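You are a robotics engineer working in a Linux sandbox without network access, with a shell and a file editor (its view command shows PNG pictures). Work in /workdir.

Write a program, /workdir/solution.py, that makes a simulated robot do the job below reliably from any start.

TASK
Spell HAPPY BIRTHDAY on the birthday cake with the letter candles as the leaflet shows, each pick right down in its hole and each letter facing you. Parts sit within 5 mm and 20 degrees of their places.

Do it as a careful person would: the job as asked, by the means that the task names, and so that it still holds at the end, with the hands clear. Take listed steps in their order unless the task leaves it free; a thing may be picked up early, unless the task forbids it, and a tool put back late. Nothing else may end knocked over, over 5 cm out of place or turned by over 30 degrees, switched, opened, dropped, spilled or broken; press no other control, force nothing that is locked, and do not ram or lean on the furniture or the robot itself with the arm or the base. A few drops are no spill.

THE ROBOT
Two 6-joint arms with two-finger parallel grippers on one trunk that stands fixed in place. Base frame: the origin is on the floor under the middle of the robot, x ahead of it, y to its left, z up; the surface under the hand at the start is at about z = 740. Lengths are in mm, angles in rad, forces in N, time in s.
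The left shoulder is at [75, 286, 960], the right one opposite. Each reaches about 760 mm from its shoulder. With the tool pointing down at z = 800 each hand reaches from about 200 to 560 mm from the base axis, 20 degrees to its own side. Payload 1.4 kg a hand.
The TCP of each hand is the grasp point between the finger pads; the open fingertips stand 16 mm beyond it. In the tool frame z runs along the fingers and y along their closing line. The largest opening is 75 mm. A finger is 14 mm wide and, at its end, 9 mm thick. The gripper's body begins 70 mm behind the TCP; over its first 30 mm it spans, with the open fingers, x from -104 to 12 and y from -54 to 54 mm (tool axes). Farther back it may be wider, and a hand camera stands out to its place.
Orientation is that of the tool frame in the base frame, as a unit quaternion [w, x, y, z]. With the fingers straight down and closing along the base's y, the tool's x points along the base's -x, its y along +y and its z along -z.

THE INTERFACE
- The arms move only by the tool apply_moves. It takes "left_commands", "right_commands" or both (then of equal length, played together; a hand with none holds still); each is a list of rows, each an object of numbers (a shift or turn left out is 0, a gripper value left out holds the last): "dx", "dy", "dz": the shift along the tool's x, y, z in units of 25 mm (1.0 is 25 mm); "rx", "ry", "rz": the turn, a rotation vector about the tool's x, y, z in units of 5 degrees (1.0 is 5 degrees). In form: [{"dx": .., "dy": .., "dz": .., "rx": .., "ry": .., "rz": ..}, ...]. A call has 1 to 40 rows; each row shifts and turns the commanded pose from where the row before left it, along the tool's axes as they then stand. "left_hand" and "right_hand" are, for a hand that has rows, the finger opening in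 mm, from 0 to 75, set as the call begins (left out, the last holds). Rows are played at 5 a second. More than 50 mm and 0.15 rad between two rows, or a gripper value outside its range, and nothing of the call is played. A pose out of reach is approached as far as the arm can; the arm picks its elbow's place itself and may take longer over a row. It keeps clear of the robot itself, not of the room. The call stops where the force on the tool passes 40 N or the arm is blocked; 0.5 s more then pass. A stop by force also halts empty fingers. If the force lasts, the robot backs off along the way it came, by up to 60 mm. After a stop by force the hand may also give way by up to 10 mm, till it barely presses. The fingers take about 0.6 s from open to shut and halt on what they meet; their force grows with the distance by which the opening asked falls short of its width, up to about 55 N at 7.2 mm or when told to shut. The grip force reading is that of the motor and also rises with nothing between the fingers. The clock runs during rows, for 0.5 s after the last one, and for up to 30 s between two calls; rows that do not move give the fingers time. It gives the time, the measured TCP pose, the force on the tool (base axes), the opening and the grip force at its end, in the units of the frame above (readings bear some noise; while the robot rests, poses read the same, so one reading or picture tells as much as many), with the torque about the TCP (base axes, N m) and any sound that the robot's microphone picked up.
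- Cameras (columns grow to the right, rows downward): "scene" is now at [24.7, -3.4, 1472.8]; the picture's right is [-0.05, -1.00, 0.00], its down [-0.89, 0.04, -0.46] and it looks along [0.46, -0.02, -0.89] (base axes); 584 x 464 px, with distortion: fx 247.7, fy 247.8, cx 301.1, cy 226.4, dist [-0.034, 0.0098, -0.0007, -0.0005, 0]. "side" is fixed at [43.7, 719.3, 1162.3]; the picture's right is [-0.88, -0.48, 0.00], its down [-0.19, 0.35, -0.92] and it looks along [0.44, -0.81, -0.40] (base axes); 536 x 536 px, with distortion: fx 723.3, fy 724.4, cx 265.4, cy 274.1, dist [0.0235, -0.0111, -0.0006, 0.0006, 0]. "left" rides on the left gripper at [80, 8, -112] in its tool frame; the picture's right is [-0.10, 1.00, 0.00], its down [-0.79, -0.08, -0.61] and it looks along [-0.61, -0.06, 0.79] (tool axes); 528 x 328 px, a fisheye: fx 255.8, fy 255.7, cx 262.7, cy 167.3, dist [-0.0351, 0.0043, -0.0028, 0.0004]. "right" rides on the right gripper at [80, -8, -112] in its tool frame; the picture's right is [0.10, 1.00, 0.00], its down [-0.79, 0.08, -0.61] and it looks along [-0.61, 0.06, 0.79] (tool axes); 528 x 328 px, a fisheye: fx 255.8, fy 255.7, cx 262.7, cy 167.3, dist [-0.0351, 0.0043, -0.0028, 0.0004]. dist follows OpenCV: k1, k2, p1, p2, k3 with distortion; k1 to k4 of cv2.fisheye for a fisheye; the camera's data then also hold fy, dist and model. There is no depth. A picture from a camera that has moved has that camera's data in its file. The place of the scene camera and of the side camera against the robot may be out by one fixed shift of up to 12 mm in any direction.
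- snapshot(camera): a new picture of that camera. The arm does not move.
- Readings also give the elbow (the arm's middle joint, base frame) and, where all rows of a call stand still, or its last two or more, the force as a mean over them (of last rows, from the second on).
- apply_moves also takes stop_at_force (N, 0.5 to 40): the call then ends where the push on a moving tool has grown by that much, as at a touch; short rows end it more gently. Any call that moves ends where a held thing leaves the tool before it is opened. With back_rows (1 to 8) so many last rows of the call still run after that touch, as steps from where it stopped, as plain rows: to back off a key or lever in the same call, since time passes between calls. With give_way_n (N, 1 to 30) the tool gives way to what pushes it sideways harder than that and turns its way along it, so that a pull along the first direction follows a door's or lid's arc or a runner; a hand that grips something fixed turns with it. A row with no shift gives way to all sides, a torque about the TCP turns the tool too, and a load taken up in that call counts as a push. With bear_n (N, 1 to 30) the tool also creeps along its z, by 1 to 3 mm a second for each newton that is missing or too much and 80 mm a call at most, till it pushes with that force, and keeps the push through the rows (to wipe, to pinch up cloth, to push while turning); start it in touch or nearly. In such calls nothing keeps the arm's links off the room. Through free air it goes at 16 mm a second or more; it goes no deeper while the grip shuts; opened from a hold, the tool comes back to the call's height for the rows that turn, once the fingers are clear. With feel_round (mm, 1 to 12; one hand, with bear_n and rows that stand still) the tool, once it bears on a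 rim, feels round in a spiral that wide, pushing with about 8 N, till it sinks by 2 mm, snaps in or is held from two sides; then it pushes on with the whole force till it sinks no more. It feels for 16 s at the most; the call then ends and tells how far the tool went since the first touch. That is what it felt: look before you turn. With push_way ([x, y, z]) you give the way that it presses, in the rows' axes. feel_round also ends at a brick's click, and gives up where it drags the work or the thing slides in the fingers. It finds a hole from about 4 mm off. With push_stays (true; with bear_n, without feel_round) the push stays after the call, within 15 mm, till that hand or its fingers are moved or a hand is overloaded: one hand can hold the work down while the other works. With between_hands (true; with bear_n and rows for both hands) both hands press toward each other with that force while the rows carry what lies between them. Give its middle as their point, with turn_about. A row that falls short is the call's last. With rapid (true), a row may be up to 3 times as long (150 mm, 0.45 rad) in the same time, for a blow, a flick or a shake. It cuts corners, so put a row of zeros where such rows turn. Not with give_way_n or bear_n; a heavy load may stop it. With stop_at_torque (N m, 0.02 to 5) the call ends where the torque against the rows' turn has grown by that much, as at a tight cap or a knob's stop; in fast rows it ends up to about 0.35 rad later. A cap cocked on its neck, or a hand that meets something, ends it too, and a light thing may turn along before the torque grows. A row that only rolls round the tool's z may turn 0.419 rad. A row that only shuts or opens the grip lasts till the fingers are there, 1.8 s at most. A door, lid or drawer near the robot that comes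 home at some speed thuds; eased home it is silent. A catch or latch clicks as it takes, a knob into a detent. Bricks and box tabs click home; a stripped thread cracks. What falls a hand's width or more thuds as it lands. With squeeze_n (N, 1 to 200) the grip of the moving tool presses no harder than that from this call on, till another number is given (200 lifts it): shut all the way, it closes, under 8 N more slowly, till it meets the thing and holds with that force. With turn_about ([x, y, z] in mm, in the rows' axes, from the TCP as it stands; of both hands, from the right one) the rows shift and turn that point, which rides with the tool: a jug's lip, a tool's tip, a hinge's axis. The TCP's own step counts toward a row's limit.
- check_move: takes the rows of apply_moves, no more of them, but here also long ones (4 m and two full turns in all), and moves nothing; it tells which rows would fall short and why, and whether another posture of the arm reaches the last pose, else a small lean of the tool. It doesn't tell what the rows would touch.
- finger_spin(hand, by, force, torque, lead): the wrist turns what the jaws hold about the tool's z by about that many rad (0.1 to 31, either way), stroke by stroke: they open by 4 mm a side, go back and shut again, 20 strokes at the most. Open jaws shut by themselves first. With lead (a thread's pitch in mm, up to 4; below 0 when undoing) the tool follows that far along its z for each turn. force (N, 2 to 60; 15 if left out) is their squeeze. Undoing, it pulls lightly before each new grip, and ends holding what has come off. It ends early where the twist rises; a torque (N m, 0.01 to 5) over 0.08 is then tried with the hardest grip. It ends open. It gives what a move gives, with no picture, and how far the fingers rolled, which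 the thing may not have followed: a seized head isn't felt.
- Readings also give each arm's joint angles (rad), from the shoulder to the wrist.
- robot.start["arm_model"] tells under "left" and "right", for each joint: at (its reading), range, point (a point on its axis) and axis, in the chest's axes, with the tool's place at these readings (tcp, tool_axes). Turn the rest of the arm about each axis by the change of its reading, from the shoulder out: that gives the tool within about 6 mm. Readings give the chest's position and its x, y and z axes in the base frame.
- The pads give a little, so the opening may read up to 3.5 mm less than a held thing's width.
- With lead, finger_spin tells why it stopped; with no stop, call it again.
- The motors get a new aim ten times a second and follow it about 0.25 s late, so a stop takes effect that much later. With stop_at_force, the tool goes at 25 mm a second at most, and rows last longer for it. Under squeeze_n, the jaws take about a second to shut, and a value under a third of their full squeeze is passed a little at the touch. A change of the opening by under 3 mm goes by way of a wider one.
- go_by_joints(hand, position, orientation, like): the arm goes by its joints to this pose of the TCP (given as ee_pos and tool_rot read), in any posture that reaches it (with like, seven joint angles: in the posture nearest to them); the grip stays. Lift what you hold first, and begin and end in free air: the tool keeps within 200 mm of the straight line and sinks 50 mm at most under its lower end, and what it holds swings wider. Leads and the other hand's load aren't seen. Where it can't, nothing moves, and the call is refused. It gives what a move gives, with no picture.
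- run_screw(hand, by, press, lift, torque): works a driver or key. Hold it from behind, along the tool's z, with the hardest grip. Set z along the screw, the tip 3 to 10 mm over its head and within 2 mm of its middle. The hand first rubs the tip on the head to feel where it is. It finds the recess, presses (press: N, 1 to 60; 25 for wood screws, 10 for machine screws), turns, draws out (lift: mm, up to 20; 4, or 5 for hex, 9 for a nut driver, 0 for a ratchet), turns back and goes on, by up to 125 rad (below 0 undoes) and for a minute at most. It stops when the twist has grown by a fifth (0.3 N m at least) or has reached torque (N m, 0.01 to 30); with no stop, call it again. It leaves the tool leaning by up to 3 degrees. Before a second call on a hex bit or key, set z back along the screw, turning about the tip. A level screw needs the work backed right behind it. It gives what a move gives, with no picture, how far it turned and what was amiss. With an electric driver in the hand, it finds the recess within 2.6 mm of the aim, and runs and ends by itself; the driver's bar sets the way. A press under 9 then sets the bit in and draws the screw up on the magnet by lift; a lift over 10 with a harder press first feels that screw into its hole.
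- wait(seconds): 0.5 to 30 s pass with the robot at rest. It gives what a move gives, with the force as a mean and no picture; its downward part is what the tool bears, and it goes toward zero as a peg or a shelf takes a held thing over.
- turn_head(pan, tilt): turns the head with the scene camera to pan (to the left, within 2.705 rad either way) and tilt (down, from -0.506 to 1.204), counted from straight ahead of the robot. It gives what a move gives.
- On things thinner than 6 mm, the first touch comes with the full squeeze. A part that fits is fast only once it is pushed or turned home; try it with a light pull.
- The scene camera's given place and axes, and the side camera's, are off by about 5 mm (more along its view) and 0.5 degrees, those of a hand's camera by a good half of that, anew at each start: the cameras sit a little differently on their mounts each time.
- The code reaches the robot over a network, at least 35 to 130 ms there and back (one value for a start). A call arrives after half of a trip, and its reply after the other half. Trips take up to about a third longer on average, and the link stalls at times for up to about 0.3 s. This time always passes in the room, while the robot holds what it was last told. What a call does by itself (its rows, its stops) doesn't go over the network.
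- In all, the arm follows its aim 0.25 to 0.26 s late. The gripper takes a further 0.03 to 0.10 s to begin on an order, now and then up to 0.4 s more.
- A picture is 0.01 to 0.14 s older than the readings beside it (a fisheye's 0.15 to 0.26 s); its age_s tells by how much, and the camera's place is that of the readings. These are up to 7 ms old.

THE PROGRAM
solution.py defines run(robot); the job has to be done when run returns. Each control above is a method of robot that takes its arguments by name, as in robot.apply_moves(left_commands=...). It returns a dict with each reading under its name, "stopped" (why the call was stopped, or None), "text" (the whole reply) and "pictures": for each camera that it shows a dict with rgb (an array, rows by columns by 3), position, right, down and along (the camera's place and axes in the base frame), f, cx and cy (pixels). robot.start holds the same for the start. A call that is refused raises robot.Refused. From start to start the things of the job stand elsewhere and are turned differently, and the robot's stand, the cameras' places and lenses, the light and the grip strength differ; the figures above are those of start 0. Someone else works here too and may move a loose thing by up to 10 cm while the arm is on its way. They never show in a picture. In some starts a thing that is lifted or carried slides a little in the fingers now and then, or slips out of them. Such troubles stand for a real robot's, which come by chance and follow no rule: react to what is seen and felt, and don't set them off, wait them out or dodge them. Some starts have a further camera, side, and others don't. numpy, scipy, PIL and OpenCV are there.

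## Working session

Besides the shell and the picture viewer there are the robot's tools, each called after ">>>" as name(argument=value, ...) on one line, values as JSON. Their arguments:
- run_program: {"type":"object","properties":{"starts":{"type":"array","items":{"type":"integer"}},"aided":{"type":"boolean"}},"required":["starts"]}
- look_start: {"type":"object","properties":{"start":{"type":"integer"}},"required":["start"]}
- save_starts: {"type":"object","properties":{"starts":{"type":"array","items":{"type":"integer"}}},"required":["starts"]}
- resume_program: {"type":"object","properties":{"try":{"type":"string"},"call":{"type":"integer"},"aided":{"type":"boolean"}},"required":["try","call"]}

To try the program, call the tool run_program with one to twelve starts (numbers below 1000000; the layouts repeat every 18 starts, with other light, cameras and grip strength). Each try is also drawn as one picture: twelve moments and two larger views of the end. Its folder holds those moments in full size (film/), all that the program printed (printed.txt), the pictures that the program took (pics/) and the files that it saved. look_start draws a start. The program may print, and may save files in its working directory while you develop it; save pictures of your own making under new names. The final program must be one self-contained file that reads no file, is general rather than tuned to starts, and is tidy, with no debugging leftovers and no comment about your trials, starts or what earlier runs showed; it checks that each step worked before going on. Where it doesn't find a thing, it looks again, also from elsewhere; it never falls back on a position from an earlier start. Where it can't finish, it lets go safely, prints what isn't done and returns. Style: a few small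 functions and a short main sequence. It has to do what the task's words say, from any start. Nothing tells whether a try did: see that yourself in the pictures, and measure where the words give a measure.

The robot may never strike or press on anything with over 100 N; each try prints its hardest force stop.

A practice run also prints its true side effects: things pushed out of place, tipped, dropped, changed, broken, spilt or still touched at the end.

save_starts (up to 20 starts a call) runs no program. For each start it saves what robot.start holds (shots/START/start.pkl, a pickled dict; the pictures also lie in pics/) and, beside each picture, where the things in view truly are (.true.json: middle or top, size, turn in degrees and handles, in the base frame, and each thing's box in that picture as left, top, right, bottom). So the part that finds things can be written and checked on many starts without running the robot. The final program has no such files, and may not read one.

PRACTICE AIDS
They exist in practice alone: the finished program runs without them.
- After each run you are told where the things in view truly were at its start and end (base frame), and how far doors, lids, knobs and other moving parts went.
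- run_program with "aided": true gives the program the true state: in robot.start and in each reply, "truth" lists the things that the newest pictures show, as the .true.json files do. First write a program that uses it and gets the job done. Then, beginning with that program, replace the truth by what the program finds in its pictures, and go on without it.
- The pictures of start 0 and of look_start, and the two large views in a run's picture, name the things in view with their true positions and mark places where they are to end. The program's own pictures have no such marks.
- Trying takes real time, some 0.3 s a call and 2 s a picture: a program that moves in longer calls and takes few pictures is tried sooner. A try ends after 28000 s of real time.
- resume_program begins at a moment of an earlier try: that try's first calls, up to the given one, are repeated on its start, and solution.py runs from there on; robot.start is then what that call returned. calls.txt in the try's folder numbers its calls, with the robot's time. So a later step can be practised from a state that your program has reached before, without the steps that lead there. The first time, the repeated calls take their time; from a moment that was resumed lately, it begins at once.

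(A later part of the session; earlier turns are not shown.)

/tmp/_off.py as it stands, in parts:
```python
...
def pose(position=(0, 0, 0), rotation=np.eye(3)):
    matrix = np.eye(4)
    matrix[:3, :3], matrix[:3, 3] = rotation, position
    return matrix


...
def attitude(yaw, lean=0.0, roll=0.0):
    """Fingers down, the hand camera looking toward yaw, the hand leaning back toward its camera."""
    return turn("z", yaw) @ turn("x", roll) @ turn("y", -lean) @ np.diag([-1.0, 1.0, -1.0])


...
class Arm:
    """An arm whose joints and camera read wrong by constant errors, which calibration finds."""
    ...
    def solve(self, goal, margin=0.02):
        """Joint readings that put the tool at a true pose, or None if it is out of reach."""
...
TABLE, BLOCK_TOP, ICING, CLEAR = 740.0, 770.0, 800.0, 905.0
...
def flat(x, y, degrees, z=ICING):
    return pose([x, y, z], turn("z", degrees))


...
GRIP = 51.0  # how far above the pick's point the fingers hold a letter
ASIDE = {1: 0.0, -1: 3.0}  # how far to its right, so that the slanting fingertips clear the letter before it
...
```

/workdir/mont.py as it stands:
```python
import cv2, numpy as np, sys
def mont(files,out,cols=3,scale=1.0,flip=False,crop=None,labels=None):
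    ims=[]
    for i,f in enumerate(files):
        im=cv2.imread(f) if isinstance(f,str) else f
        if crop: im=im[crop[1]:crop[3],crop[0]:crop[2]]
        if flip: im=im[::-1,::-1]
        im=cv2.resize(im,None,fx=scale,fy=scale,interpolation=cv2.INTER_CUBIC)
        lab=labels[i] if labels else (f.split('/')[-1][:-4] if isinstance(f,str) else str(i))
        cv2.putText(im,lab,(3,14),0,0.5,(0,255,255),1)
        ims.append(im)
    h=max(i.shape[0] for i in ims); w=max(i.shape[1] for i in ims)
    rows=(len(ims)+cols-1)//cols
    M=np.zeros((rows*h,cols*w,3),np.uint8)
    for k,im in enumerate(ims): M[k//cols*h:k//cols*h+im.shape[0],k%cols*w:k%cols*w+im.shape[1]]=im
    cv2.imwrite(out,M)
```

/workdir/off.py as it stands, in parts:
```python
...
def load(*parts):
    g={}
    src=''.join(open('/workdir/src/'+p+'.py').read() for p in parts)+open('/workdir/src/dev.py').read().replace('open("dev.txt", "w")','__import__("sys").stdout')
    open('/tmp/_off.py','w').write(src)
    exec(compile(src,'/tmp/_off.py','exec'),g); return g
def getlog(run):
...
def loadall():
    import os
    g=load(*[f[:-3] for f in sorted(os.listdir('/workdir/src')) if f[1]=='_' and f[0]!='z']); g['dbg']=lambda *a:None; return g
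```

View /workdir/ends18.png

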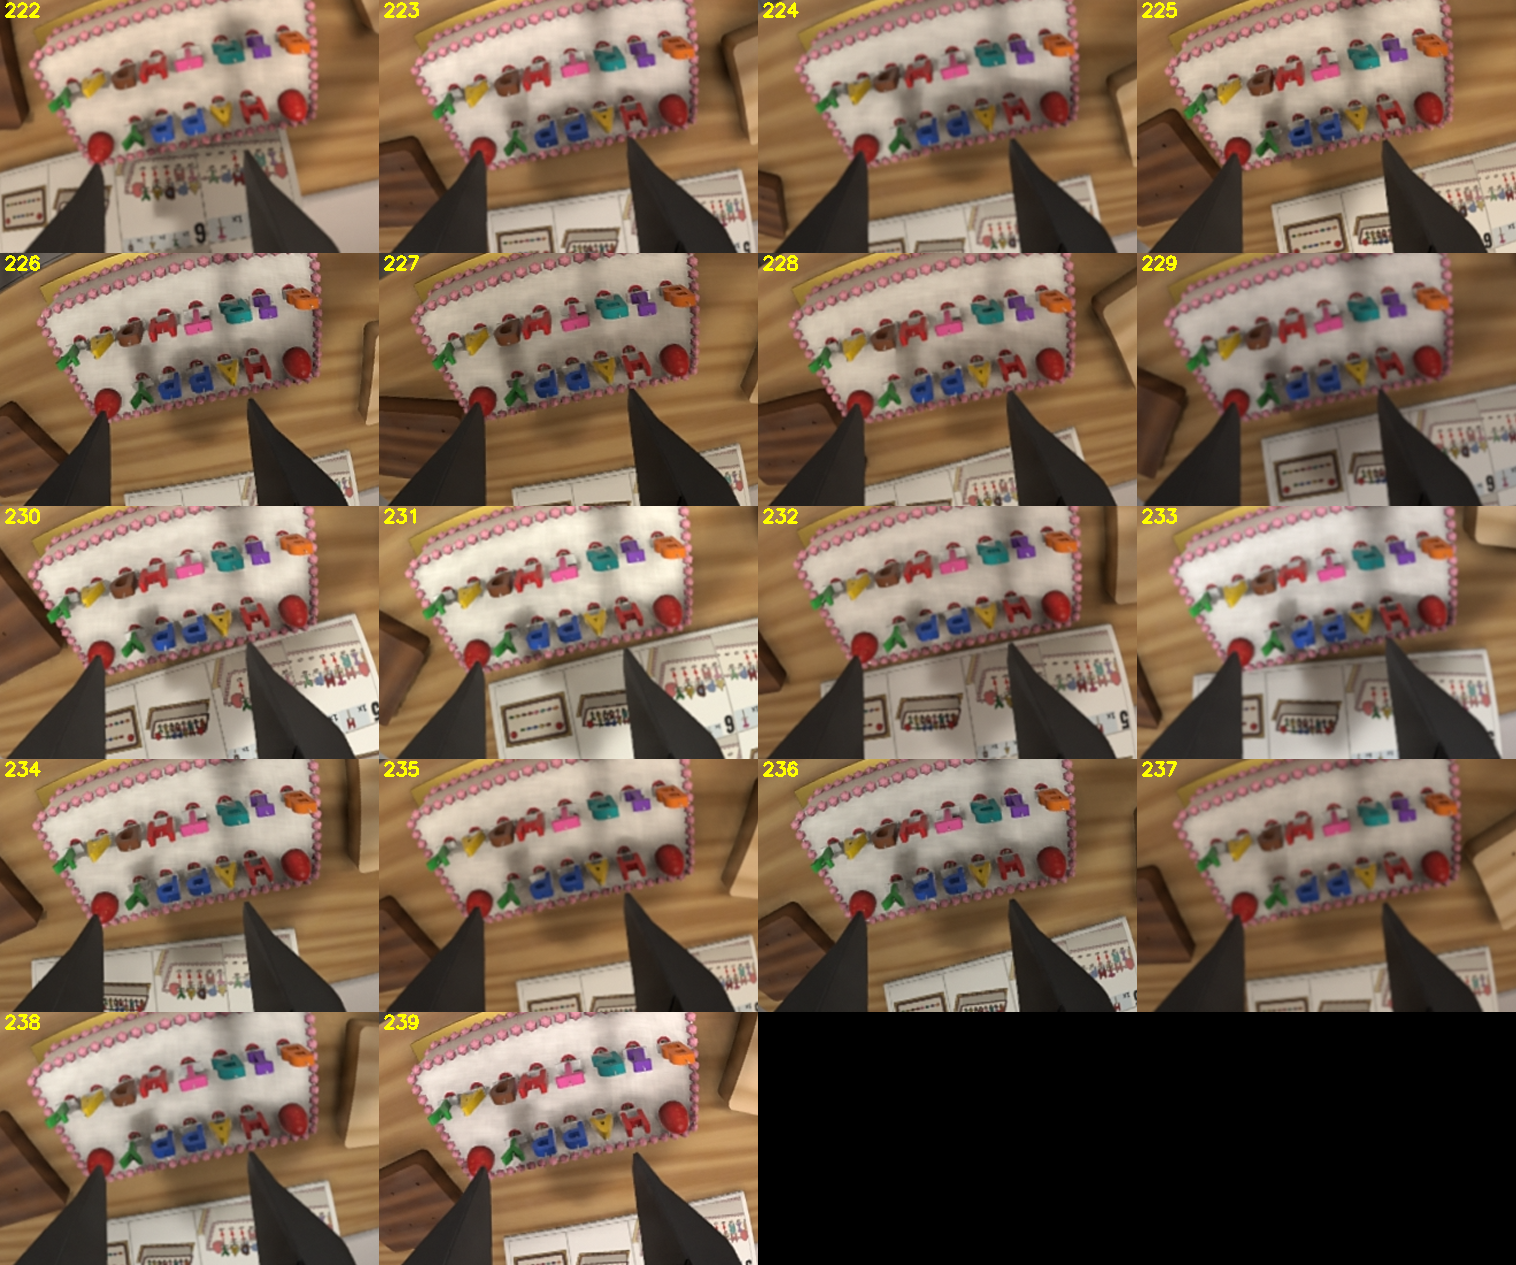

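>>> run_program(starts=[5003,17412,88231,140077,263458,377719,420860,555101,618342,731993,864524,990015])

```text
start 5003: the program ran to its end; ended at 878 s after 627 calls; force stops 0; side effects: none; picture: runs/031_start5003/film.png
truly, at the start (base frame, mm): birthday cake middle [322.0, -95.0, 785.0], turned -97.0 degrees; red letter candle middle [420.0, -435.0, 779.0], turned -110.0 degrees; yellow letter candle middle [223.0, 157.0, 779.0], turned -97.0 degrees; blue letter candle middle [299.0, 201.0, 779.0], turned -97.0 degrees; blue letter candle middle [496.0, -434.0, 779.0], turned -110.0 degrees; green letter candle middle [229.0, 209.0, 779.0], turned -97.0 degrees; orange letter candle middle [294.0, 149.0, 779.0], turned -97.0 degrees; purple letter candle middle [385.0, -532.0, 779.0], turned -110.0 degrees; teal letter candle middle [236.0, 260.0, 779.0], turned -97.0 degrees; pink letter candle middle [460.0, -531.0, 779.0], turned -110.0 degrees; red letter candle middle [305.0, 252.0, 779.0], turned -97.0 degrees; brown letter candle middle [439.0, -386.0, 779.0], turned -110.0 degrees; yellow letter candle middle [478.0, -483.0, 779.0], turned -110.0 degrees; green letter candle middle [403.0, -483.0, 779.0], turned -110.0 degrees; pale candle block middle [280.0, 202.0, 755.0], turned -97.0 degrees; dark candle block middle [459.0, -477.0, 755.0], turned -110.0 degrees
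truly, at the end (base frame, mm): birthday cake middle [386.0, -71.0, 785.0], turned -89.0 degrees; red letter candle middle [357.0, -84.0, 807.0], turned -89.0 degrees; yellow letter candle middle [413.0, -43.0, 807.0], turned -89.0 degrees; blue letter candle middle [413.0, -70.0, 807.0], turned -89.0 degrees; blue letter candle middle [414.0, -96.0, 807.0], turned -89.0 degrees; green letter candle middle [414.0, -123.0, 807.0], turned -89.0 degrees; orange letter candle middle [355.0, 23.0, 807.0], turned -89.0 degrees; purple letter candle middle [355.0, -4.0, 807.0], turned -89.0 degrees; teal letter candle middle [356.0, -31.0, 807.0], turned -90.0 degrees; pink letter candle middle [356.0, -59.0, 807.0], turned -89.0 degrees; red letter candle middle [412.0, -17.0, 807.0], turned -90.0 degrees; brown letter candle middle [357.0, -110.0, 807.0], turned -90.0 degrees; yellow letter candle middle [356.0, -138.0, 807.0], turned -90.0 degrees; green letter candle middle [358.0, -164.0, 807.0], turned -90.0 degrees; dark candle block middle [459.0, -476.0, 755.0], turned -110.0 degrees; pale candle block middle [309.0, 203.0, 755.0], turned -98.0 degrees
The cake reads HAPPY BIRTHDAY.

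start 17412: the program ran to its end; ended at 922 s after 709 calls; force stops 0; side effects: none; picture: runs/031_start17412/film.png
truly, at the start (base frame, mm): birthday cake middle [321.0, 20.0, 785.0], turned 164.0 degrees; red letter candle middle [284.0, -211.0, 779.0], turned -108.0 degrees; yellow letter candle middle [228.0, 222.0, 779.0], turned -66.0 degrees; blue letter candle middle [271.0, 299.0, 779.0], turned -66.0 degrees; blue letter candle middle [359.0, -207.0, 779.0], turned -108.0 degrees; green letter candle middle [207.0, 270.0, 779.0], turned -66.0 degrees; orange letter candle middle [293.0, 252.0, 779.0], turned -66.0 degrees; purple letter candle middle [251.0, -308.0, 779.0], turned -108.0 degrees; teal letter candle middle [186.0, 317.0, 779.0], turned -66.0 degrees; pink letter candle middle [326.0, -306.0, 779.0], turned -108.0 degrees; red letter candle middle [249.0, 346.0, 779.0], turned -66.0 degrees; brown letter candle middle [301.0, -160.0, 779.0], turned -108.0 degrees; yellow letter candle middle [342.0, -256.0, 779.0], turned -108.0 degrees; green letter candle middle [268.0, -259.0, 779.0], turned -108.0 degrees; dark candle block middle [324.0, -251.0, 755.0], turned -108.0 degrees; pale candle block middle [253.0, 290.0, 755.0], turned -66.0 degrees
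truly, at the end (base frame, mm): birthday cake middle [417.0, 22.0, 785.0], turned -89.0 degrees; red letter candle middle [386.0, 7.0, 807.0], turned -89.0 degrees; yellow letter candle middle [443.0, 49.0, 807.0], turned -89.0 degrees; blue letter candle middle [444.0, 23.0, 807.0], turned -89.0 degrees; blue letter candle middle [444.0, -4.0, 807.0], turned -90.0 degrees; green letter candle middle [445.0, -32.0, 807.0], turned -89.0 degrees; orange letter candle middle [385.0, 115.0, 807.0], turned -89.0 degrees; purple letter candle middle [387.0, 87.0, 807.0], turned -89.0 degrees; teal letter candle middle [387.0, 62.0, 807.0], turned -90.0 degrees; pink letter candle middle [387.0, 34.0, 807.0], turned -89.0 degrees; red letter candle middle [443.0, 75.0, 807.0], turned -89.0 degrees; brown letter candle middle [388.0, -18.0, 807.0], turned -89.0 degrees; yellow letter candle middle [388.0, -46.0, 807.0], turned -89.0 degrees; green letter candle middle [387.0, -71.0, 807.0], turned -90.0 degrees; pale candle block middle [295.0, 291.0, 755.0], turned -65.0 degrees; dark candle block middle [324.0, -251.0, 755.0], turned -108.0 degrees
The cake reads HAPPY BIRTHDAY.

start 88231: the program ran to its end; ended at 851 s after 606 calls; force stops 0; side effects: none; picture: runs/031_start88231/film.png
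truly, at the start (base frame, mm): birthday cake middle [346.0, 74.0, 785.0], turned 161.0 degrees; red letter candle middle [365.0, -311.0, 779.0], turned -53.0 degrees; yellow letter candle middle [240.0, 349.0, 779.0], turned -107.0 degrees; blue letter candle middle [323.0, 378.0, 779.0], turned -107.0 degrees; blue letter candle middle [405.0, -246.0, 779.0], turned -53.0 degrees; green letter candle middle [256.0, 398.0, 779.0], turned -107.0 degrees; orange letter candle middle [308.0, 328.0, 779.0], turned -107.0 degrees; purple letter candle middle [427.0, -393.0, 779.0], turned -53.0 degrees; teal letter candle middle [272.0, 448.0, 779.0], turned -107.0 degrees; pink letter candle middle [467.0, -330.0, 779.0], turned -53.0 degrees; red letter candle middle [338.0, 427.0, 779.0], turned -107.0 degrees; brown letter candle middle [334.0, -268.0, 779.0], turned -53.0 degrees; yellow letter candle middle [436.0, -288.0, 779.0], turned -53.0 degrees; green letter candle middle [396.0, -351.0, 779.0], turned -53.0 degrees; dark candle block middle [421.0, -300.0, 755.0], turned -53.0 degrees; pale candle block middle [304.0, 383.0, 755.0], turned -107.0 degrees
truly, at the end (base frame, mm): birthday cake middle [382.0, 14.0, 785.0], turned -93.0 degrees; red letter candle middle [351.0, 2.0, 807.0], turned -93.0 degrees; yellow letter candle middle [409.0, 40.0, 807.0], turned -93.0 degrees; blue letter candle middle [409.0, 14.0, 807.0], turned -93.0 degrees; blue letter candle middle [407.0, -13.0, 807.0], turned -93.0 degrees; green letter candle middle [406.0, -41.0, 807.0], turned -94.0 degrees; orange letter candle middle [356.0, 109.0, 807.0], turned -93.0 degrees; purple letter candle middle [355.0, 81.0, 807.0], turned -93.0 degrees; teal letter candle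 middle [354.0, 56.0, 807.0], turned -93.0 degrees; pink letter candle middle [353.0, 28.0, 807.0], turned -93.0 degrees; red letter candle middle [411.0, 66.0, 807.0], turned -93.0 degrees; brown letter candle middle [350.0, -24.0, 807.0], turned -93.0 degrees; yellow letter candle middle [349.0, -51.0, 807.0], turned -93.0 degrees; green letter candle middle [346.0, -77.0, 807.0], turned -93.0 degrees; pale candle block middle [304.0, 383.0, 755.0], turned -107.0 degrees; dark candle block middle [420.0, -300.0, 755.0], turned -53.0 degrees
The cake reads HAPPY BIRTHDAY.

start 140077: the program ran to its end; ended at 925 s after 678 calls; force stops 0; side effects: none; picture: runs/031_start140077/film.png
truly, at the start (base frame, mm): birthday cake middle [484.0, -6.0, 785.0], turned 69.0 degrees; red letter candle middle [450.0, -325.0, 779.0], turned -84.0 degrees; yellow letter candle middle [399.0, 274.0, 779.0], turned -106.0 degrees; blue letter candle middle [481.0, 305.0, 779.0], turned -106.0 degrees; blue letter candle middle [518.0, -291.0, 779.0], turned -84.0 degrees; green letter candle middle [413.0, 324.0, 779.0], turned -106.0 degrees; orange letter candle middle [467.0, 254.0, 779.0], turned -106.0 degrees; purple letter candle middle [461.0, -427.0, 779.0], turned -84.0 degrees; teal letter candle middle [428.0, 374.0, 779.0], turned -106.0 degrees; pink letter candle middle [528.0, -394.0, 779.0], turned -84.0 degrees; red letter candle middle [495.0, 355.0, 779.0], turned -106.0 degrees; brown letter candle middle [446.0, -272.0, 779.0], turned -84.0 degrees; yellow letter candle middle [522.0, -343.0, 779.0], turned -84.0 degrees; green letter candle middle [456.0, -376.0, 779.0], turned -84.0 degrees; pale candle block middle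 [462.0, 309.0, 755.0], turned -106.0 degrees; dark candle block middle [503.0, -345.0, 755.0], turned -84.0 degrees
truly, at the end (base frame, mm): birthday cake middle [376.0, -7.0, 785.0], turned -88.0 degrees; red letter candle middle [347.0, -22.0, 807.0], turned -87.0 degrees; yellow letter candle middle [402.0, 20.0, 807.0], turned -88.0 degrees; blue letter candle middle [403.0, -5.0, 807.0], turned -88.0 degrees; blue letter candle middle [404.0, -32.0, 807.0], turned -88.0 degrees; green letter candle middle [404.0, -58.0, 807.0], turned -88.0 degrees; orange letter candle middle [342.0, 85.0, 807.0], turned -88.0 degrees; purple letter candle middle [343.0, 57.0, 807.0], turned -87.0 degrees; teal letter candle middle [344.0, 32.0, 807.0], turned -88.0 degrees; pink letter candle middle [345.0, 4.0, 807.0], turned -87.0 degrees; red letter candle middle [399.0, 47.0, 807.0], turned -88.0 degrees; brown letter candle middle [347.0, -47.0, 807.0], turned -87.0 degrees; yellow letter candle middle [349.0, -75.0, 807.0], turned -88.0 degrees; green letter candle middle [349.0, -101.0, 807.0], turned -88.0 degrees; pale candle block middle [462.0, 309.0, 755.0], turned -106.0 degrees; dark candle block middle [503.0, -345.0, 755.0], turned -84.0 degrees
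The cake reads HAPPY BIRTHDAY.

start 263458: the program ran to its end; ended at 904 s after 631 calls; force stops 0; side effects: none; picture: runs/031_start263458/film.png
truly, at the start (base frame, mm): birthday cake middle [518.0, -34.0, 785.0], turned 159.0 degrees; red letter candle middle [512.0, -336.0, 779.0], turned -86.0 degrees; yellow letter candle middle [479.0, 265.0, 779.0], turned -86.0 degrees; blue letter candle middle [546.0, 322.0, 779.0], turned -86.0 degrees; blue letter candle middle [580.0, -304.0, 779.0], turned -86.0 degrees; green letter candle middle [476.0, 317.0, 779.0], turned -86.0 degrees; orange letter candle middle [550.0, 270.0, 779.0], turned -86.0 degrees; purple letter candle middle [519.0, -438.0, 779.0], turned -86.0 degrees; teal letter candle middle [473.0, 369.0, 779.0], turned -86.0 degrees; pink letter candle middle [587.0, -408.0, 779.0], turned -86.0 degrees; red letter candle middle [542.0, 373.0, 779.0], turned -86.0 degrees; brown letter candle middle [509.0, -283.0, 779.0], turned -86.0 degrees; yellow letter candle middle [583.0, -356.0, 779.0], turned -86.0 degrees; green letter candle middle [515.0, -387.0, 779.0], turned -86.0 degrees; pale candle block middle [526.0, 320.0, 755.0], turned -86.0 degrees; dark candle block middle [564.0, -358.0, 755.0], turned -86.0 degrees
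truly, at the end (base frame, mm): birthday cake middle [413.0, -1.0, 785.0], turned -91.0 degrees; red letter candle middle [384.0, -15.0, 807.0], turned -91.0 degrees; yellow letter candle middle [442.0, 24.0, 807.0], turned -91.0 degrees; blue letter candle middle [440.0, -3.0, 807.0], turned -91.0 degrees; blue letter candle middle [440.0, -28.0, 807.0], turned -91.0 degrees; green letter candle middle [439.0, -55.0, 807.0], turned -91.0 degrees; orange letter candle middle [385.0, 92.0, 807.0], turned -91.0 degrees; purple letter candle middle [384.0, 66.0, 807.0], turned -93.0 degrees; teal letter candle middle [385.0, 40.0, 807.0], turned -92.0 degrees; pink letter candle middle [384.0, 12.0, 807.0], turned -91.0 degrees; red letter candle middle [441.0, 52.0, 807.0], turned -91.0 degrees; brown letter candle middle [383.0, -40.0, 807.0], turned -91.0 degrees; yellow letter candle middle [382.0, -68.0, 807.0], turned -91.0 degrees; green letter candle middle [381.0, -94.0, 807.0], turned -92.0 degrees; dark candle block middle [527.0, -354.0, 755.0], turned -81.0 degrees; pale candle block middle [526.0, 320.0, 755.0], turned -86.0 degrees
The cake reads HAPPY BIRTHDAY.

start 377719: the program ran to its end; ended at 546 s after 325 calls; force stops 0; side effects: none; picture: runs/031_start377719/film.png
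truly, at the start (base frame, mm): birthday cake middle [389.0, -79.0, 785.0], turned -26.0 degrees; red letter candle middle [458.0, -360.0, 779.0], turned -94.0 degrees; yellow letter candle middle [386.0, 163.0, 779.0], turned -69.0 degrees; blue letter candle middle [434.0, 236.0, 779.0], turned -69.0 degrees; blue letter candle middle [530.0, -338.0, 779.0], turned -94.0 degrees; green letter candle middle [368.0, 211.0, 779.0], turned -69.0 degrees; orange letter candle middle [453.0, 188.0, 779.0], turned -69.0 degrees; purple letter candle middle [450.0, -463.0, 779.0], turned -94.0 degrees; teal letter candle middle [350.0, 260.0, 779.0], turned -69.0 degrees; pink letter candle middle [522.0, -442.0, 779.0], turned -94.0 degrees; red letter candle middle [415.0, 285.0, 779.0], turned -69.0 degrees; brown letter candle middle [462.0, -307.0, 779.0], turned -94.0 degrees; yellow letter candle middle [526.0, -390.0, 779.0], turned -94.0 degrees; green letter candle middle [454.0, -411.0, 779.0], turned -94.0 degrees; pale candle block middle [416.0, 228.0, 755.0], turned -69.0 degrees; dark candle block middle [506.0, -389.0, 755.0], turned -94.0 degrees
truly, at the end (base frame, mm): birthday cake middle [400.0, -76.0, 785.0], turned -90.0 degrees; red letter candle middle [458.0, -360.0, 779.0], turned -94.0 degrees; yellow letter candle middle [426.0, -50.0, 807.0], turned -89.0 degrees; blue letter candle middle [427.0, -76.0, 807.0], turned -90.0 degrees; blue letter candle middle [427.0, -102.0, 807.0], turned -91.0 degrees; green letter candle middle [368.0, 211.0, 779.0], turned -69.0 degrees; orange letter candle middle [453.0, 188.0, 779.0], turned -69.0 degrees; purple letter candle middle [450.0, -463.0, 779.0], turned -94.0 degrees; teal letter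 candle middle [350.0, 260.0, 779.0], turned -69.0 degrees; pink letter candle middle [522.0, -442.0, 779.0], turned -94.0 degrees; red letter candle middle [428.0, -23.0, 807.0], turned -91.0 degrees; brown letter candle middle [462.0, -307.0, 779.0], turned -94.0 degrees; yellow letter candle middle [526.0, -390.0, 779.0], turned -94.0 degrees; green letter candle middle [454.0, -411.0, 779.0], turned -94.0 degrees; dark candle block middle [506.0, -389.0, 755.0], turned -94.0 degrees; pale candle block middle [416.0, 228.0, 755.0], turned -69.0 degrees
Stopped: the left hand can't reach the candle.
Not done: Y in hole 5, B in hole 6, I in hole 7, R in hole 8, T in hole 9, H in hole 10, D in hole 11, A in hole 12, Y in hole 13

start 420860: the program ran to its end; ended at 971 s after 649 calls; force stops 0; side effects: none; picture: runs/031_start420860/film.png
truly, at the start (base frame, mm): birthday cake middle [471.0, 18.0, 785.0], turned 79.0 degrees; red letter candle middle [505.0, -304.0, 779.0], turned -88.0 degrees; yellow letter candle middle [452.0, 281.0, 779.0], turned -81.0 degrees; blue letter candle middle [514.0, 343.0, 779.0], turned -81.0 degrees; blue letter candle middle [574.0, -274.0, 779.0], turned -88.0 degrees; green letter candle middle [444.0, 332.0, 779.0], turned -81.0 degrees; orange letter candle middle [523.0, 292.0, 779.0], turned -81.0 degrees; purple letter candle middle [509.0, -407.0, 779.0], turned -88.0 degrees; teal letter candle middle [437.0, 384.0, 779.0], turned -81.0 degrees; pink letter candle middle [578.0, -378.0, 779.0], turned -88.0 degrees; red letter candle middle [505.0, 394.0, 779.0], turned -81.0 degrees; brown letter candle middle [503.0, -251.0, 779.0], turned -88.0 degrees; yellow letter candle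 middle [576.0, -326.0, 779.0], turned -88.0 degrees; green letter candle middle [507.0, -355.0, 779.0], turned -88.0 degrees; pale candle block middle [494.0, 339.0, 755.0], turned -81.0 degrees; dark candle block middle [556.0, -327.0, 755.0], turned -88.0 degrees
truly, at the end (base frame, mm): birthday cake middle [398.0, -5.0, 785.0], turned -94.0 degrees; red letter candle middle [366.0, -17.0, 807.0], turned -93.0 degrees; yellow letter candle middle [427.0, 19.0, 807.0], turned -94.0 degrees; blue letter candle middle [425.0, -6.0, 807.0], turned -94.0 degrees; blue letter candle middle [422.0, -32.0, 807.0], turned -94.0 degrees; green letter candle middle [422.0, -61.0, 807.0], turned -94.0 degrees; orange letter candle middle [373.0, 90.0, 807.0], turned -94.0 degrees; purple letter candle middle [371.0, 63.0, 807.0], turned -93.0 degrees; teal letter candle middle [370.0, 37.0, 807.0], turned -94.0 degrees; pink letter candle middle [368.0, 9.0, 807.0], turned -93.0 degrees; red letter candle middle [429.0, 45.0, 807.0], turned -94.0 degrees; brown letter candle middle [365.0, -42.0, 807.0], turned -93.0 degrees; yellow letter candle middle [363.0, -70.0, 807.0], turned -94.0 degrees; green letter candle middle [361.0, -95.0, 807.0], turned -94.0 degrees; pale candle block middle [495.0, 340.0, 755.0], turned -81.0 degrees; dark candle block middle [532.0, -323.0, 755.0], turned -84.0 degrees
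The cake reads HAPPY BIRTHDAY.

start 555101: the program ran to its end; ended at 862 s after 624 calls; force stops 0; side effects: none; picture: runs/031_start555101/film.png
truly, at the start (base frame, mm): birthday cake middle [322.0, -95.0, 785.0], turned -97.0 degrees; red letter candle middle [420.0, -435.0, 779.0], turned -110.0 degrees; yellow letter candle middle [223.0, 157.0, 779.0], turned -97.0 degrees; blue letter candle middle [299.0, 201.0, 779.0], turned -97.0 degrees; blue letter candle middle [496.0, -434.0, 779.0], turned -110.0 degrees; green letter candle middle [229.0, 209.0, 779.0], turned -97.0 degrees; orange letter candle middle [294.0, 149.0, 779.0], turned -97.0 degrees; purple letter candle middle [385.0, -532.0, 779.0], turned -110.0 degrees; teal letter candle middle [236.0, 260.0, 779.0], turned -97.0 degrees; pink letter candle middle [460.0, -531.0, 779.0], turned -110.0 degrees; red letter candle middle [305.0, 252.0, 779.0], turned -97.0 degrees; brown letter candle middle [439.0, -386.0, 779.0], turned -110.0 degrees; yellow letter candle middle [478.0, -483.0, 779.0], turned -110.0 degrees; green letter candle middle [403.0, -483.0, 779.0], turned -110.0 degrees; pale candle block middle [280.0, 202.0, 755.0], turned -97.0 degrees; dark candle block middle [459.0, -477.0, 755.0], turned -110.0 degrees
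truly, at the end (base frame, mm): birthday cake middle [388.0, -71.0, 785.0], turned -88.0 degrees; red letter candle middle [359.0, -85.0, 807.0], turned -88.0 degrees; yellow letter candle middle [414.0, -43.0, 807.0], turned -88.0 degrees; blue letter candle middle [415.0, -69.0, 807.0], turned -88.0 degrees; blue letter candle middle [416.0, -96.0, 807.0], turned -88.0 degrees; green letter candle middle [417.0, -122.0, 807.0], turned -88.0 degrees; orange letter candle middle [355.0, 22.0, 807.0], turned -88.0 degrees; purple letter candle middle [357.0, -6.0, 807.0], turned -88.0 degrees; teal letter candle middle [357.0, -31.0, 807.0], turned -89.0 degrees; pink letter candle middle [358.0, -59.0, 807.0], turned -88.0 degrees; red letter candle middle [413.0, -16.0, 807.0], turned -88.0 degrees; brown letter candle middle [359.0, -111.0, 807.0], turned -88.0 degrees; yellow letter candle middle [360.0, -137.0, 807.0], turned -88.0 degrees; green letter candle middle [362.0, -165.0, 807.0], turned -88.0 degrees; dark candle block middle [459.0, -476.0, 755.0], turned -110.0 degrees; pale candle block middle [312.0, 200.0, 755.0], turned -97.0 degrees
The cake reads HAPPY BIRTHDAY.

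start 618342: the program ran to its end; ended at 1027 s after 792 calls; force stops 0; side effects: none; picture: runs/031_start618342/film.png
truly, at the start (base frame, mm): birthday cake middle [321.0, 20.0, 785.0], turned 164.0 degrees; red letter candle middle [284.0, -211.0, 779.0], turned -108.0 degrees; yellow letter candle middle [228.0, 222.0, 779.0], turned -66.0 degrees; blue letter candle middle [271.0, 299.0, 779.0], turned -66.0 degrees; blue letter candle middle [359.0, -207.0, 779.0], turned -108.0 degrees; green letter candle middle [207.0, 270.0, 779.0], turned -66.0 degrees; orange letter candle middle [293.0, 252.0, 779.0], turned -66.0 degrees; purple letter candle middle [251.0, -308.0, 779.0], turned -108.0 degrees; teal letter candle middle [186.0, 317.0, 779.0], turned -66.0 degrees; pink letter candle middle [326.0, -306.0, 779.0], turned -108.0 degrees; red letter candle middle [249.0, 346.0, 779.0], turned -66.0 degrees; brown letter candle middle [301.0, -160.0, 779.0], turned -108.0 degrees; yellow letter candle middle [342.0, -256.0, 779.0], turned -108.0 degrees; green letter candle middle [268.0, -259.0, 779.0], turned -108.0 degrees; dark candle block middle [324.0, -251.0, 755.0], turned -108.0 degrees; pale candle block middle [253.0, 290.0, 755.0], turned -66.0 degrees
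truly, at the end (base frame, mm): birthday cake middle [418.0, 19.0, 785.0], turned -91.0 degrees; red letter candle middle [387.0, 6.0, 807.0], turned -91.0 degrees; yellow letter candle middle [444.0, 45.0, 807.0], turned -91.0 degrees; blue letter candle middle [444.0, 19.0, 807.0], turned -92.0 degrees; blue letter candle middle [444.0, -7.0, 807.0], turned -91.0 degrees; green letter candle middle [443.0, -34.0, 807.0], turned -91.0 degrees; orange letter candle middle [389.0, 113.0, 807.0], turned -91.0 degrees; purple letter candle middle [389.0, 85.0, 807.0], turned -91.0 degrees; teal letter candle middle [388.0, 60.0, 807.0], turned -91.0 degrees; pink letter candle middle [388.0, 32.0, 807.0], turned -91.0 degrees; red letter candle middle [445.0, 72.0, 807.0], turned -91.0 degrees; brown letter candle middle [387.0, -19.0, 807.0], turned -92.0 degrees; yellow letter candle middle [387.0, -47.0, 807.0], turned -92.0 degrees; green letter candle middle [385.0, -73.0, 807.0], turned -91.0 degrees; pale candle block middle [293.0, 290.0, 755.0], turned -63.0 degrees; dark candle block middle [324.0, -251.0, 755.0], turned -109.0 degrees
The cake reads HAPPY BIRTHDAY.

start 731993: the program ran to its end; ended at 931 s after 639 calls; force stops 0; side effects: none; picture: runs/031_start731993/film.png
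truly, at the start (base frame, mm): birthday cake middle [472.0, 40.0, 785.0], turned 173.0 degrees; red letter candle middle [530.0, -263.0, 779.0], turned -87.0 degrees; yellow letter candle middle [371.0, 267.0, 779.0], turned -107.0 degrees; blue letter candle middle [454.0, 297.0, 779.0], turned -107.0 degrees; blue letter candle middle [599.0, -231.0, 779.0], turned -87.0 degrees; green letter candle middle [386.0, 317.0, 779.0], turned -107.0 degrees; orange letter candle middle [440.0, 246.0, 779.0], turned -107.0 degrees; purple letter candle middle [536.0, -365.0, 779.0], turned -87.0 degrees; teal letter candle middle [401.0, 366.0, 779.0], turned -107.0 degrees; pink letter candle middle [604.0, -335.0, 779.0], turned -87.0 degrees; red letter candle middle [468.0, 346.0, 779.0], turned -107.0 degrees; brown letter candle middle [528.0, -209.0, 779.0], turned -87.0 degrees; yellow letter candle middle [601.0, -283.0, 779.0], turned -87.0 degrees; green letter candle middle [533.0, -313.0, 779.0], turned -87.0 degrees; pale candle block middle [434.0, 302.0, 755.0], turned -107.0 degrees; dark candle block middle [582.0, -285.0, 755.0], turned -87.0 degrees
truly, at the end (base frame, mm): birthday cake middle [423.0, 4.0, 785.0], turned -87.0 degrees; red letter candle middle [392.0, -11.0, 807.0], turned -89.0 degrees; yellow letter candle middle [448.0, 32.0, 807.0], turned -87.0 degrees; blue letter candle middle [449.0, 6.0, 807.0], turned -88.0 degrees; blue letter candle middle [451.0, -20.0, 807.0], turned -87.0 degrees; green letter candle middle [452.0, -47.0, 807.0], turned -87.0 degrees; orange letter candle middle [389.0, 96.0, 807.0], turned -88.0 degrees; purple letter candle middle [389.0, 69.0, 807.0], turned -87.0 degrees; teal letter candle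 middle [391.0, 43.0, 807.0], turned -87.0 degrees; pink letter candle middle [393.0, 15.0, 807.0], turned -88.0 degrees; red letter candle middle [447.0, 59.0, 807.0], turned -88.0 degrees; brown letter candle middle [395.0, -36.0, 807.0], turned -88.0 degrees; yellow letter candle middle [396.0, -64.0, 807.0], turned -87.0 degrees; green letter candle middle [397.0, -91.0, 807.0], turned -89.0 degrees; pale candle block middle [434.0, 302.0, 755.0], turned -107.0 degrees; dark candle block middle [561.0, -283.0, 755.0], turned -83.0 degrees
The cake reads HAPPY BIRTHDAY.

start 864524: the program ran to its end; ended at 955 s after 628 calls; force stops 0; side effects: none; picture: runs/031_start864524/film.png
truly, at the start (base frame, mm): birthday cake middle [471.0, 18.0, 785.0], turned 79.0 degrees; red letter candle middle [505.0, -304.0, 779.0], turned -88.0 degrees; yellow letter candle middle [452.0, 281.0, 779.0], turned -81.0 degrees; blue letter candle middle [514.0, 343.0, 779.0], turned -81.0 degrees; blue letter candle middle [574.0, -274.0, 779.0], turned -88.0 degrees; green letter candle middle [444.0, 332.0, 779.0], turned -81.0 degrees; orange letter candle middle [523.0, 292.0, 779.0], turned -81.0 degrees; purple letter candle middle [509.0, -407.0, 779.0], turned -88.0 degrees; teal letter candle middle [437.0, 384.0, 779.0], turned -81.0 degrees; pink letter candle middle [578.0, -378.0, 779.0], turned -88.0 degrees; red letter candle middle [505.0, 394.0, 779.0], turned -81.0 degrees; brown letter candle middle [503.0, -251.0, 779.0], turned -88.0 degrees; yellow letter candle middle [576.0, -326.0, 779.0], turned -88.0 degrees; green letter candle middle [507.0, -355.0, 779.0], turned -88.0 degrees; pale candle block middle [494.0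, 339.0, 755.0], turned -81.0 degrees; dark candle block middle [556.0, -327.0, 755.0], turned -88.0 degrees
truly, at the end (base frame, mm): birthday cake middle [398.0, -5.0, 785.0], turned -92.0 degrees; red letter candle middle [367.0, -19.0, 807.0], turned -92.0 degrees; yellow letter candle middle [426.0, 20.0, 807.0], turned -91.0 degrees; blue letter candle middle [425.0, -6.0, 807.0], turned -92.0 degrees; blue letter candle middle [423.0, -32.0, 807.0], turned -92.0 degrees; green letter candle middle [424.0, -60.0, 807.0], turned -92.0 degrees; orange letter candle middle [371.0, 89.0, 807.0], turned -92.0 degrees; purple letter candle middle [369.0, 61.0, 807.0], turned -90.0 degrees; teal letter candle middle [369.0, 36.0, 807.0], turned -92.0 degrees; pink letter candle middle [369.0, 8.0, 807.0], turned -92.0 degrees; red letter candle middle [426.0, 47.0, 807.0], turned -92.0 degrees; brown letter candle middle [366.0, -44.0, 807.0], turned -92.0 degrees; yellow letter candle middle [366.0, -71.0, 807.0], turned -92.0 degrees; green letter candle middle [364.0, -97.0, 807.0], turned -92.0 degrees; pale candle block middle [494.0, 339.0, 755.0], turned -81.0 degrees; dark candle block middle [531.0, -322.0, 755.0], turned -84.0 degrees
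The cake reads HAPPY BIRTHDAY.

start 990015: the program ran to its end; ended at 986 s after 707 calls; force stops 0; side effects: none; picture: runs/031_start990015/film.png
truly, at the start (base frame, mm): birthday cake middle [338.0, 78.0, 785.0], turned -171.0 degrees; red letter candle middle [339.0, -286.0, 779.0], turned -61.0 degrees; yellow letter candle middle [277.0, 314.0, 779.0], turned -78.0 degrees; blue letter candle middle [336.0, 380.0, 779.0], turned -78.0 degrees; blue letter candle middle [388.0, -227.0, 779.0], turned -61.0 degrees; green letter candle middle [267.0, 365.0, 779.0], turned -78.0 degrees; orange letter candle middle [347.0, 329.0, 779.0], turned -78.0 degrees; purple letter candle middle [389.0, -375.0, 779.0], turned -61.0 degrees; teal letter candle middle [256.0, 416.0, 779.0], turned -78.0 degrees; pink letter candle middle [438.0, -319.0, 779.0], turned -61.0 degrees; red letter candle middle [325.0, 430.0, 779.0], turned -78.0 degrees; brown letter candle middle [314.0, -239.0, 779.0], turned -61.0 degrees; yellow letter candle middle [412.0, -273.0, 779.0], turned -61.0 degrees; green letter candle middle [364.0, -330.0, 779.0], turned -61.0 degrees; pale candle block middle [316.0, 375.0, 755.0], turned -78.0 degrees; dark candle block middle [396.0, -283.0, 755.0], turned -61.0 degrees
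truly, at the end (base frame, mm): birthday cake middle [418.0, 7.0, 785.0], turned -93.0 degrees; red letter candle middle [386.0, -5.0, 807.0], turned -94.0 degrees; yellow letter candle middle [445.0, 32.0, 807.0], turned -92.0 degrees; blue letter candle middle [444.0, 7.0, 807.0], turned -92.0 degrees; blue letter candle middle [443.0, -20.0, 807.0], turned -93.0 degrees; green letter candle middle [442.0, -48.0, 807.0], turned -92.0 degrees; orange letter candle middle [393.0, 102.0, 807.0], turned -92.0 degrees; purple letter candle middle [391.0, 74.0, 807.0], turned -93.0 degrees; teal letter candle middle [390.0, 49.0, 807.0], turned -93.0 degrees; pink letter candle middle [389.0, 21.0, 807.0], turned -93.0 degrees; red letter candle middle [447.0, 60.0, 807.0], turned -93.0 degrees; brown letter candle middle [387.0, -30.0, 807.0], turned -93.0 degrees; yellow letter candle middle [385.0, -58.0, 807.0], turned -93.0 degrees; green letter candle middle [382.0, -84.0, 807.0], turned -94.0 degrees; pale candle block middle [316.0, 375.0, 755.0], turned -78.0 degrees; dark candle block middle [396.0, -283.0, 755.0], turned -61.0 degrees
The cake reads HAPPY BIRTHDAY.
```

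View /workdir/runs/031_start377719/film.png

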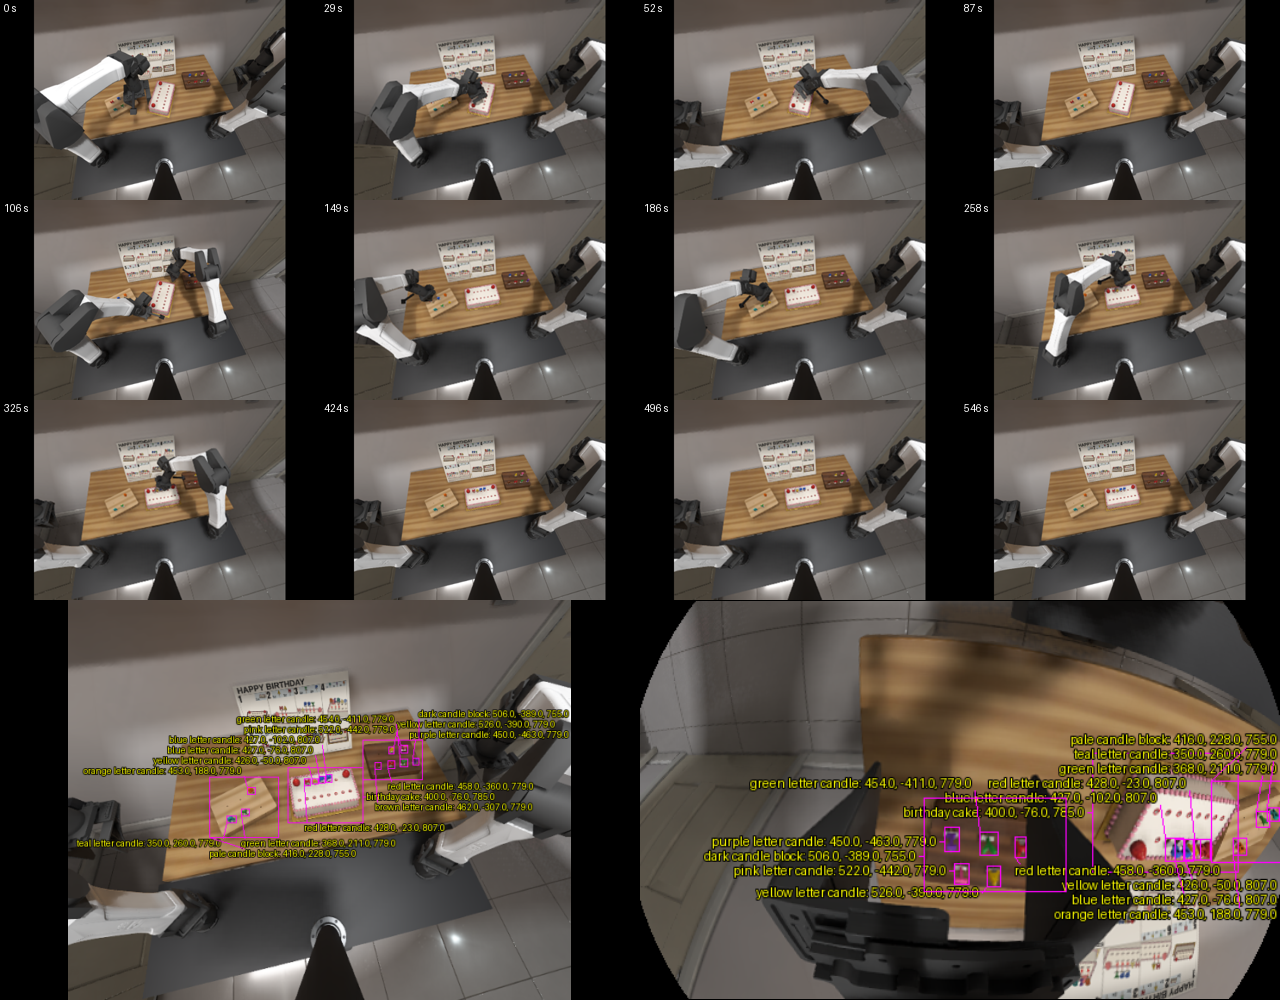

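```bash
cd /workdir; tail -62 runs/031_start377719/calls.txt | awk '{printf "%s:%s ", $1, $4} END {print ""}'; cat off.py; cat build.sh; cat src/exp9.py 2>/dev/null | head -60; ls src
```

```text
264:check_move 265:apply_moves 266:wait 267:snapshot 268:apply_moves 269:check_move 270:apply_moves 271:wait 272:snapshot 273:apply_moves 274:apply_moves 275:snapshot 276:check_move 277:apply_moves 278:wait 279:snapshot 280:apply_moves 281:check_move 282:apply_moves 283:wait 284:snapshot 285:apply_moves 286:check_move 287:apply_moves 288:wait 289:snapshot 290:apply_moves 291:apply_moves 292:snapshot 293:check_move 294:apply_moves 295:wait 296:snapshot 297:apply_moves 298:check_move 299:apply_moves 300:wait 301:snapshot 302:apply_moves 303:check_move 304:apply_moves 305:wait 306:snapshot 307:apply_moves 308:apply_moves 309:snapshot 310:check_move 311:apply_moves 312:wait 313:snapshot 314:apply_moves 315:check_move 316:apply_moves 317:wait 318:snapshot 319:apply_moves 320:check_move 321:apply_moves 322:wait 323:snapshot 324:apply_moves 325:apply_moves 
import pickle,glob,sys,os,time
from mont import mont
def load(*parts):
    g={}
    src=''.join(open('/workdir/src/'+p+'.py').read() for p in parts)+open('/workdir/src/dev.py').read().replace('open("dev.txt", "w")','__import__("sys").stdout')
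    open('/tmp/_off.py','w').write(src)
    exec(compile(src,'/tmp/_off.py','exec'),g); return g
def getlog(run):
    import cv2
    st,L=pickle.load(open(f'/workdir/runs/{run}/log.pkl','rb'))
    S=[]
    for l in L:
        if l[0]=='snap':
            p=dict(l[2]); p['rgb']=cv2.imdecode(p['png'],1)
            S.append(dict(cam=l[1],pic=p,arms=l[3],truth=l[4],tag=l[5],t=l[6],info=l[7]))
    return st,S,L
def whites(S,g):
    import numpy as np
    W={}
    for h in('left','right'):
        w=[]
        for e in S:
            if e['cam']==h and 'white' in e['arms'].get(h,{}) and e['tag']!='calib': W[h]=e['arms'][h]['white']; break
            if e['cam']==h and e['tag'] in('calib','cake','') and len(w)<5:
                v=g['View'](e['pic']); px=v.log[100:170,200:330].reshape(-1,3); b=px.sum(1); px=px[(b>np.percentile(b,50))]; px=np.median(px,0); w.append(px-px[1])
        else: W[h]=np.exp(np.median(w,0)).astype(np.float32) if w else g['WHITE']
    return W
def mkview(e,W,g):
    a=e['arms'][e['cam']]; v=g['View'](e['pic']); v.camera=a['tool']@a['eye']; v.white=W[e['cam']]; return v
def loadall():
    import os
    g=load(*[f[:-3] for f in sorted(os.listdir('/workdir/src')) if f[1]=='_' and f[0]!='z']); g['dbg']=lambda *a:None; return g
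#!/bin/bash
# usage: build.sh main_part  (development build)
cd /workdir; cat src/[a-c]_*.py $(ls src/[d-y]_*.py 2>/dev/null) src/dev.py src/$1.py > solution.py
cat >> solution.py <<'F'
def run(robot):
    try: main(robot)
    finally: save_log(robot)
F
python -m py_compile solution.py
job = run
def main(robot):
    STATE['verbose']=False
    job(robot); tag('scene'); snap(robot,'scene')
a_core.py
b_cake.py
c_calib.py
d_table.py
dev.py
e_turn.py
exp10.py
exp11.py
exp12.py
exp2.py
exp3.py
exp4.py
exp5.py
exp6.py
exp7.py
exp8.py
exp9.py
f_candle.py
g_place.py
```

```bash
cd /workdir && cat > an60.py <<'P'
from off import *
import numpy as np
g=loadall(); globals().update({k:v for k,v in g.items() if k[0]!='_'})
class R: pass
r=R(); r.start=pickle.load(open('shots/7/start.pkl','rb'))
arms=[Arm(r,h) for h in('left','right')]
print(np.round(arms[0].limits,2).tolist(), arms[0].pivots[0])
def ok(arm,x,y,yaw,lean,zs=(55,-40),m=0.08,roll=0):
    hold=pose([ASIDE[arm.side],0,GRIP],attitude(90-90*arm.side,lean,roll))
    js=[arm.solve(flat(x,y,yaw,ICING+z)@hold,m) for z in zs]
    return None if any(j is None for j in js) else min(j[2] for j in js)
a=arms[0]
for lean in(4,12,20,28,36,44):
    out=[]
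    for y in(-50,-90,-128,-160):
        xs=[x for x in range(330,560,4) if ok(a,x,y,-90,lean) is not None]
        out.append((y,max(xs) if xs else None, round(np.hypot(max(xs)-75,y-286)) if xs else None))
    print('lean',lean,out)
for zs in((55,),(30,),(-22,),(-40,)):
    xs=[x for x in range(330,560,4) if ok(a,x,-128,-90,28,zs) is not None]; print(zs,max(xs))
# errors seen in logged runs
E=[]
for run in sorted(glob.glob('runs/02[1-8]_*')):
    if os.path.exists(run+'/log.pkl'):
        st,S,L=getlog(os.path.basename(run)); e=S[-1]
        if 'errors' in e['arms'].get('left',{}): E.append(e['arms']['left']['errors'])
print(len(E))
for e in E[:14]:
    a.errors=np.array(e); xs=[x for x in range(330,560,4) if ok(a,x,-128,-90,28) is not None]; print(np.degrees(e[:6]).round(1),max(xs))
P
python an60.py 2>&1 | tail -30
```

```text
[[-2.58, 3.02], [-1.54, 2.06], [0.03, 3.05], [-1.54, 1.54], [0.03, 3.11], [-2.06, 2.06]] [ 60.  299.9 919. ]
lean 4 [(-50, 370, 447), (-90, None, None), (-128, None, None), (-160, None, None)]
lean 12 [(-50, 418, 480), (-90, 378, 483), (-128, None, None), (-160, None, None)]
lean 20 [(-50, 454, 506), (-90, 418, 509), (-128, 378, 513), (-160, 334, 516)]
lean 28 [(-50, 482, 528), (-90, 450, 531), (-128, 418, 538), (-160, 382, 541)]
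lean 36 [(-50, 506, 546), (-90, 482, 554), (-128, 454, 561), (-160, 426, 568)]
lean 44 [(-50, 530, 566), (-90, 510, 575), (-128, 486, 583), (-160, 462, 590)]
(55,) 418
(30,) 430
(-22,) 450
(-40,) 454
22
[ 0.6  0.3  0.1  1.5  2.8 -4.4] 418
[ 0.  -0.2  0.7 -1.3  0.6  0. ] 418
[-0.4  0.2  0.2 -1.4  0.9  4.3] 418
[ 0.1  0.1  0.7  2.   1.6 -1.1] 418
[-0.5  0.3  0.5  2.9  3.3 -2.4] 418
[ 1.3  0.4  0.1 -1.1  0.3  2.5] 418
[ 1.3  0.2  0.4 -1.3  0.4  2.4] 418
[-0.2  0.5  0.   0.7  2.4 -3.1] 418
[ 1.4  0.3  0.3 -1.3  0.3  2.4] 418
[ 0.1 -0.2  0.7 -1.3  0.6  0.1] 418
[ 1.3  0.2  0.4 -1.2  0.3  2.4] 418
[ 0.1 -0.2  0.7 -1.2  0.6  0.2] 418
[-1.2  0.8 -0.2  2.4  1.5 -1.6] 418
[ 0.7  0.3  0.   1.4  2.8 -4.4] 418
```

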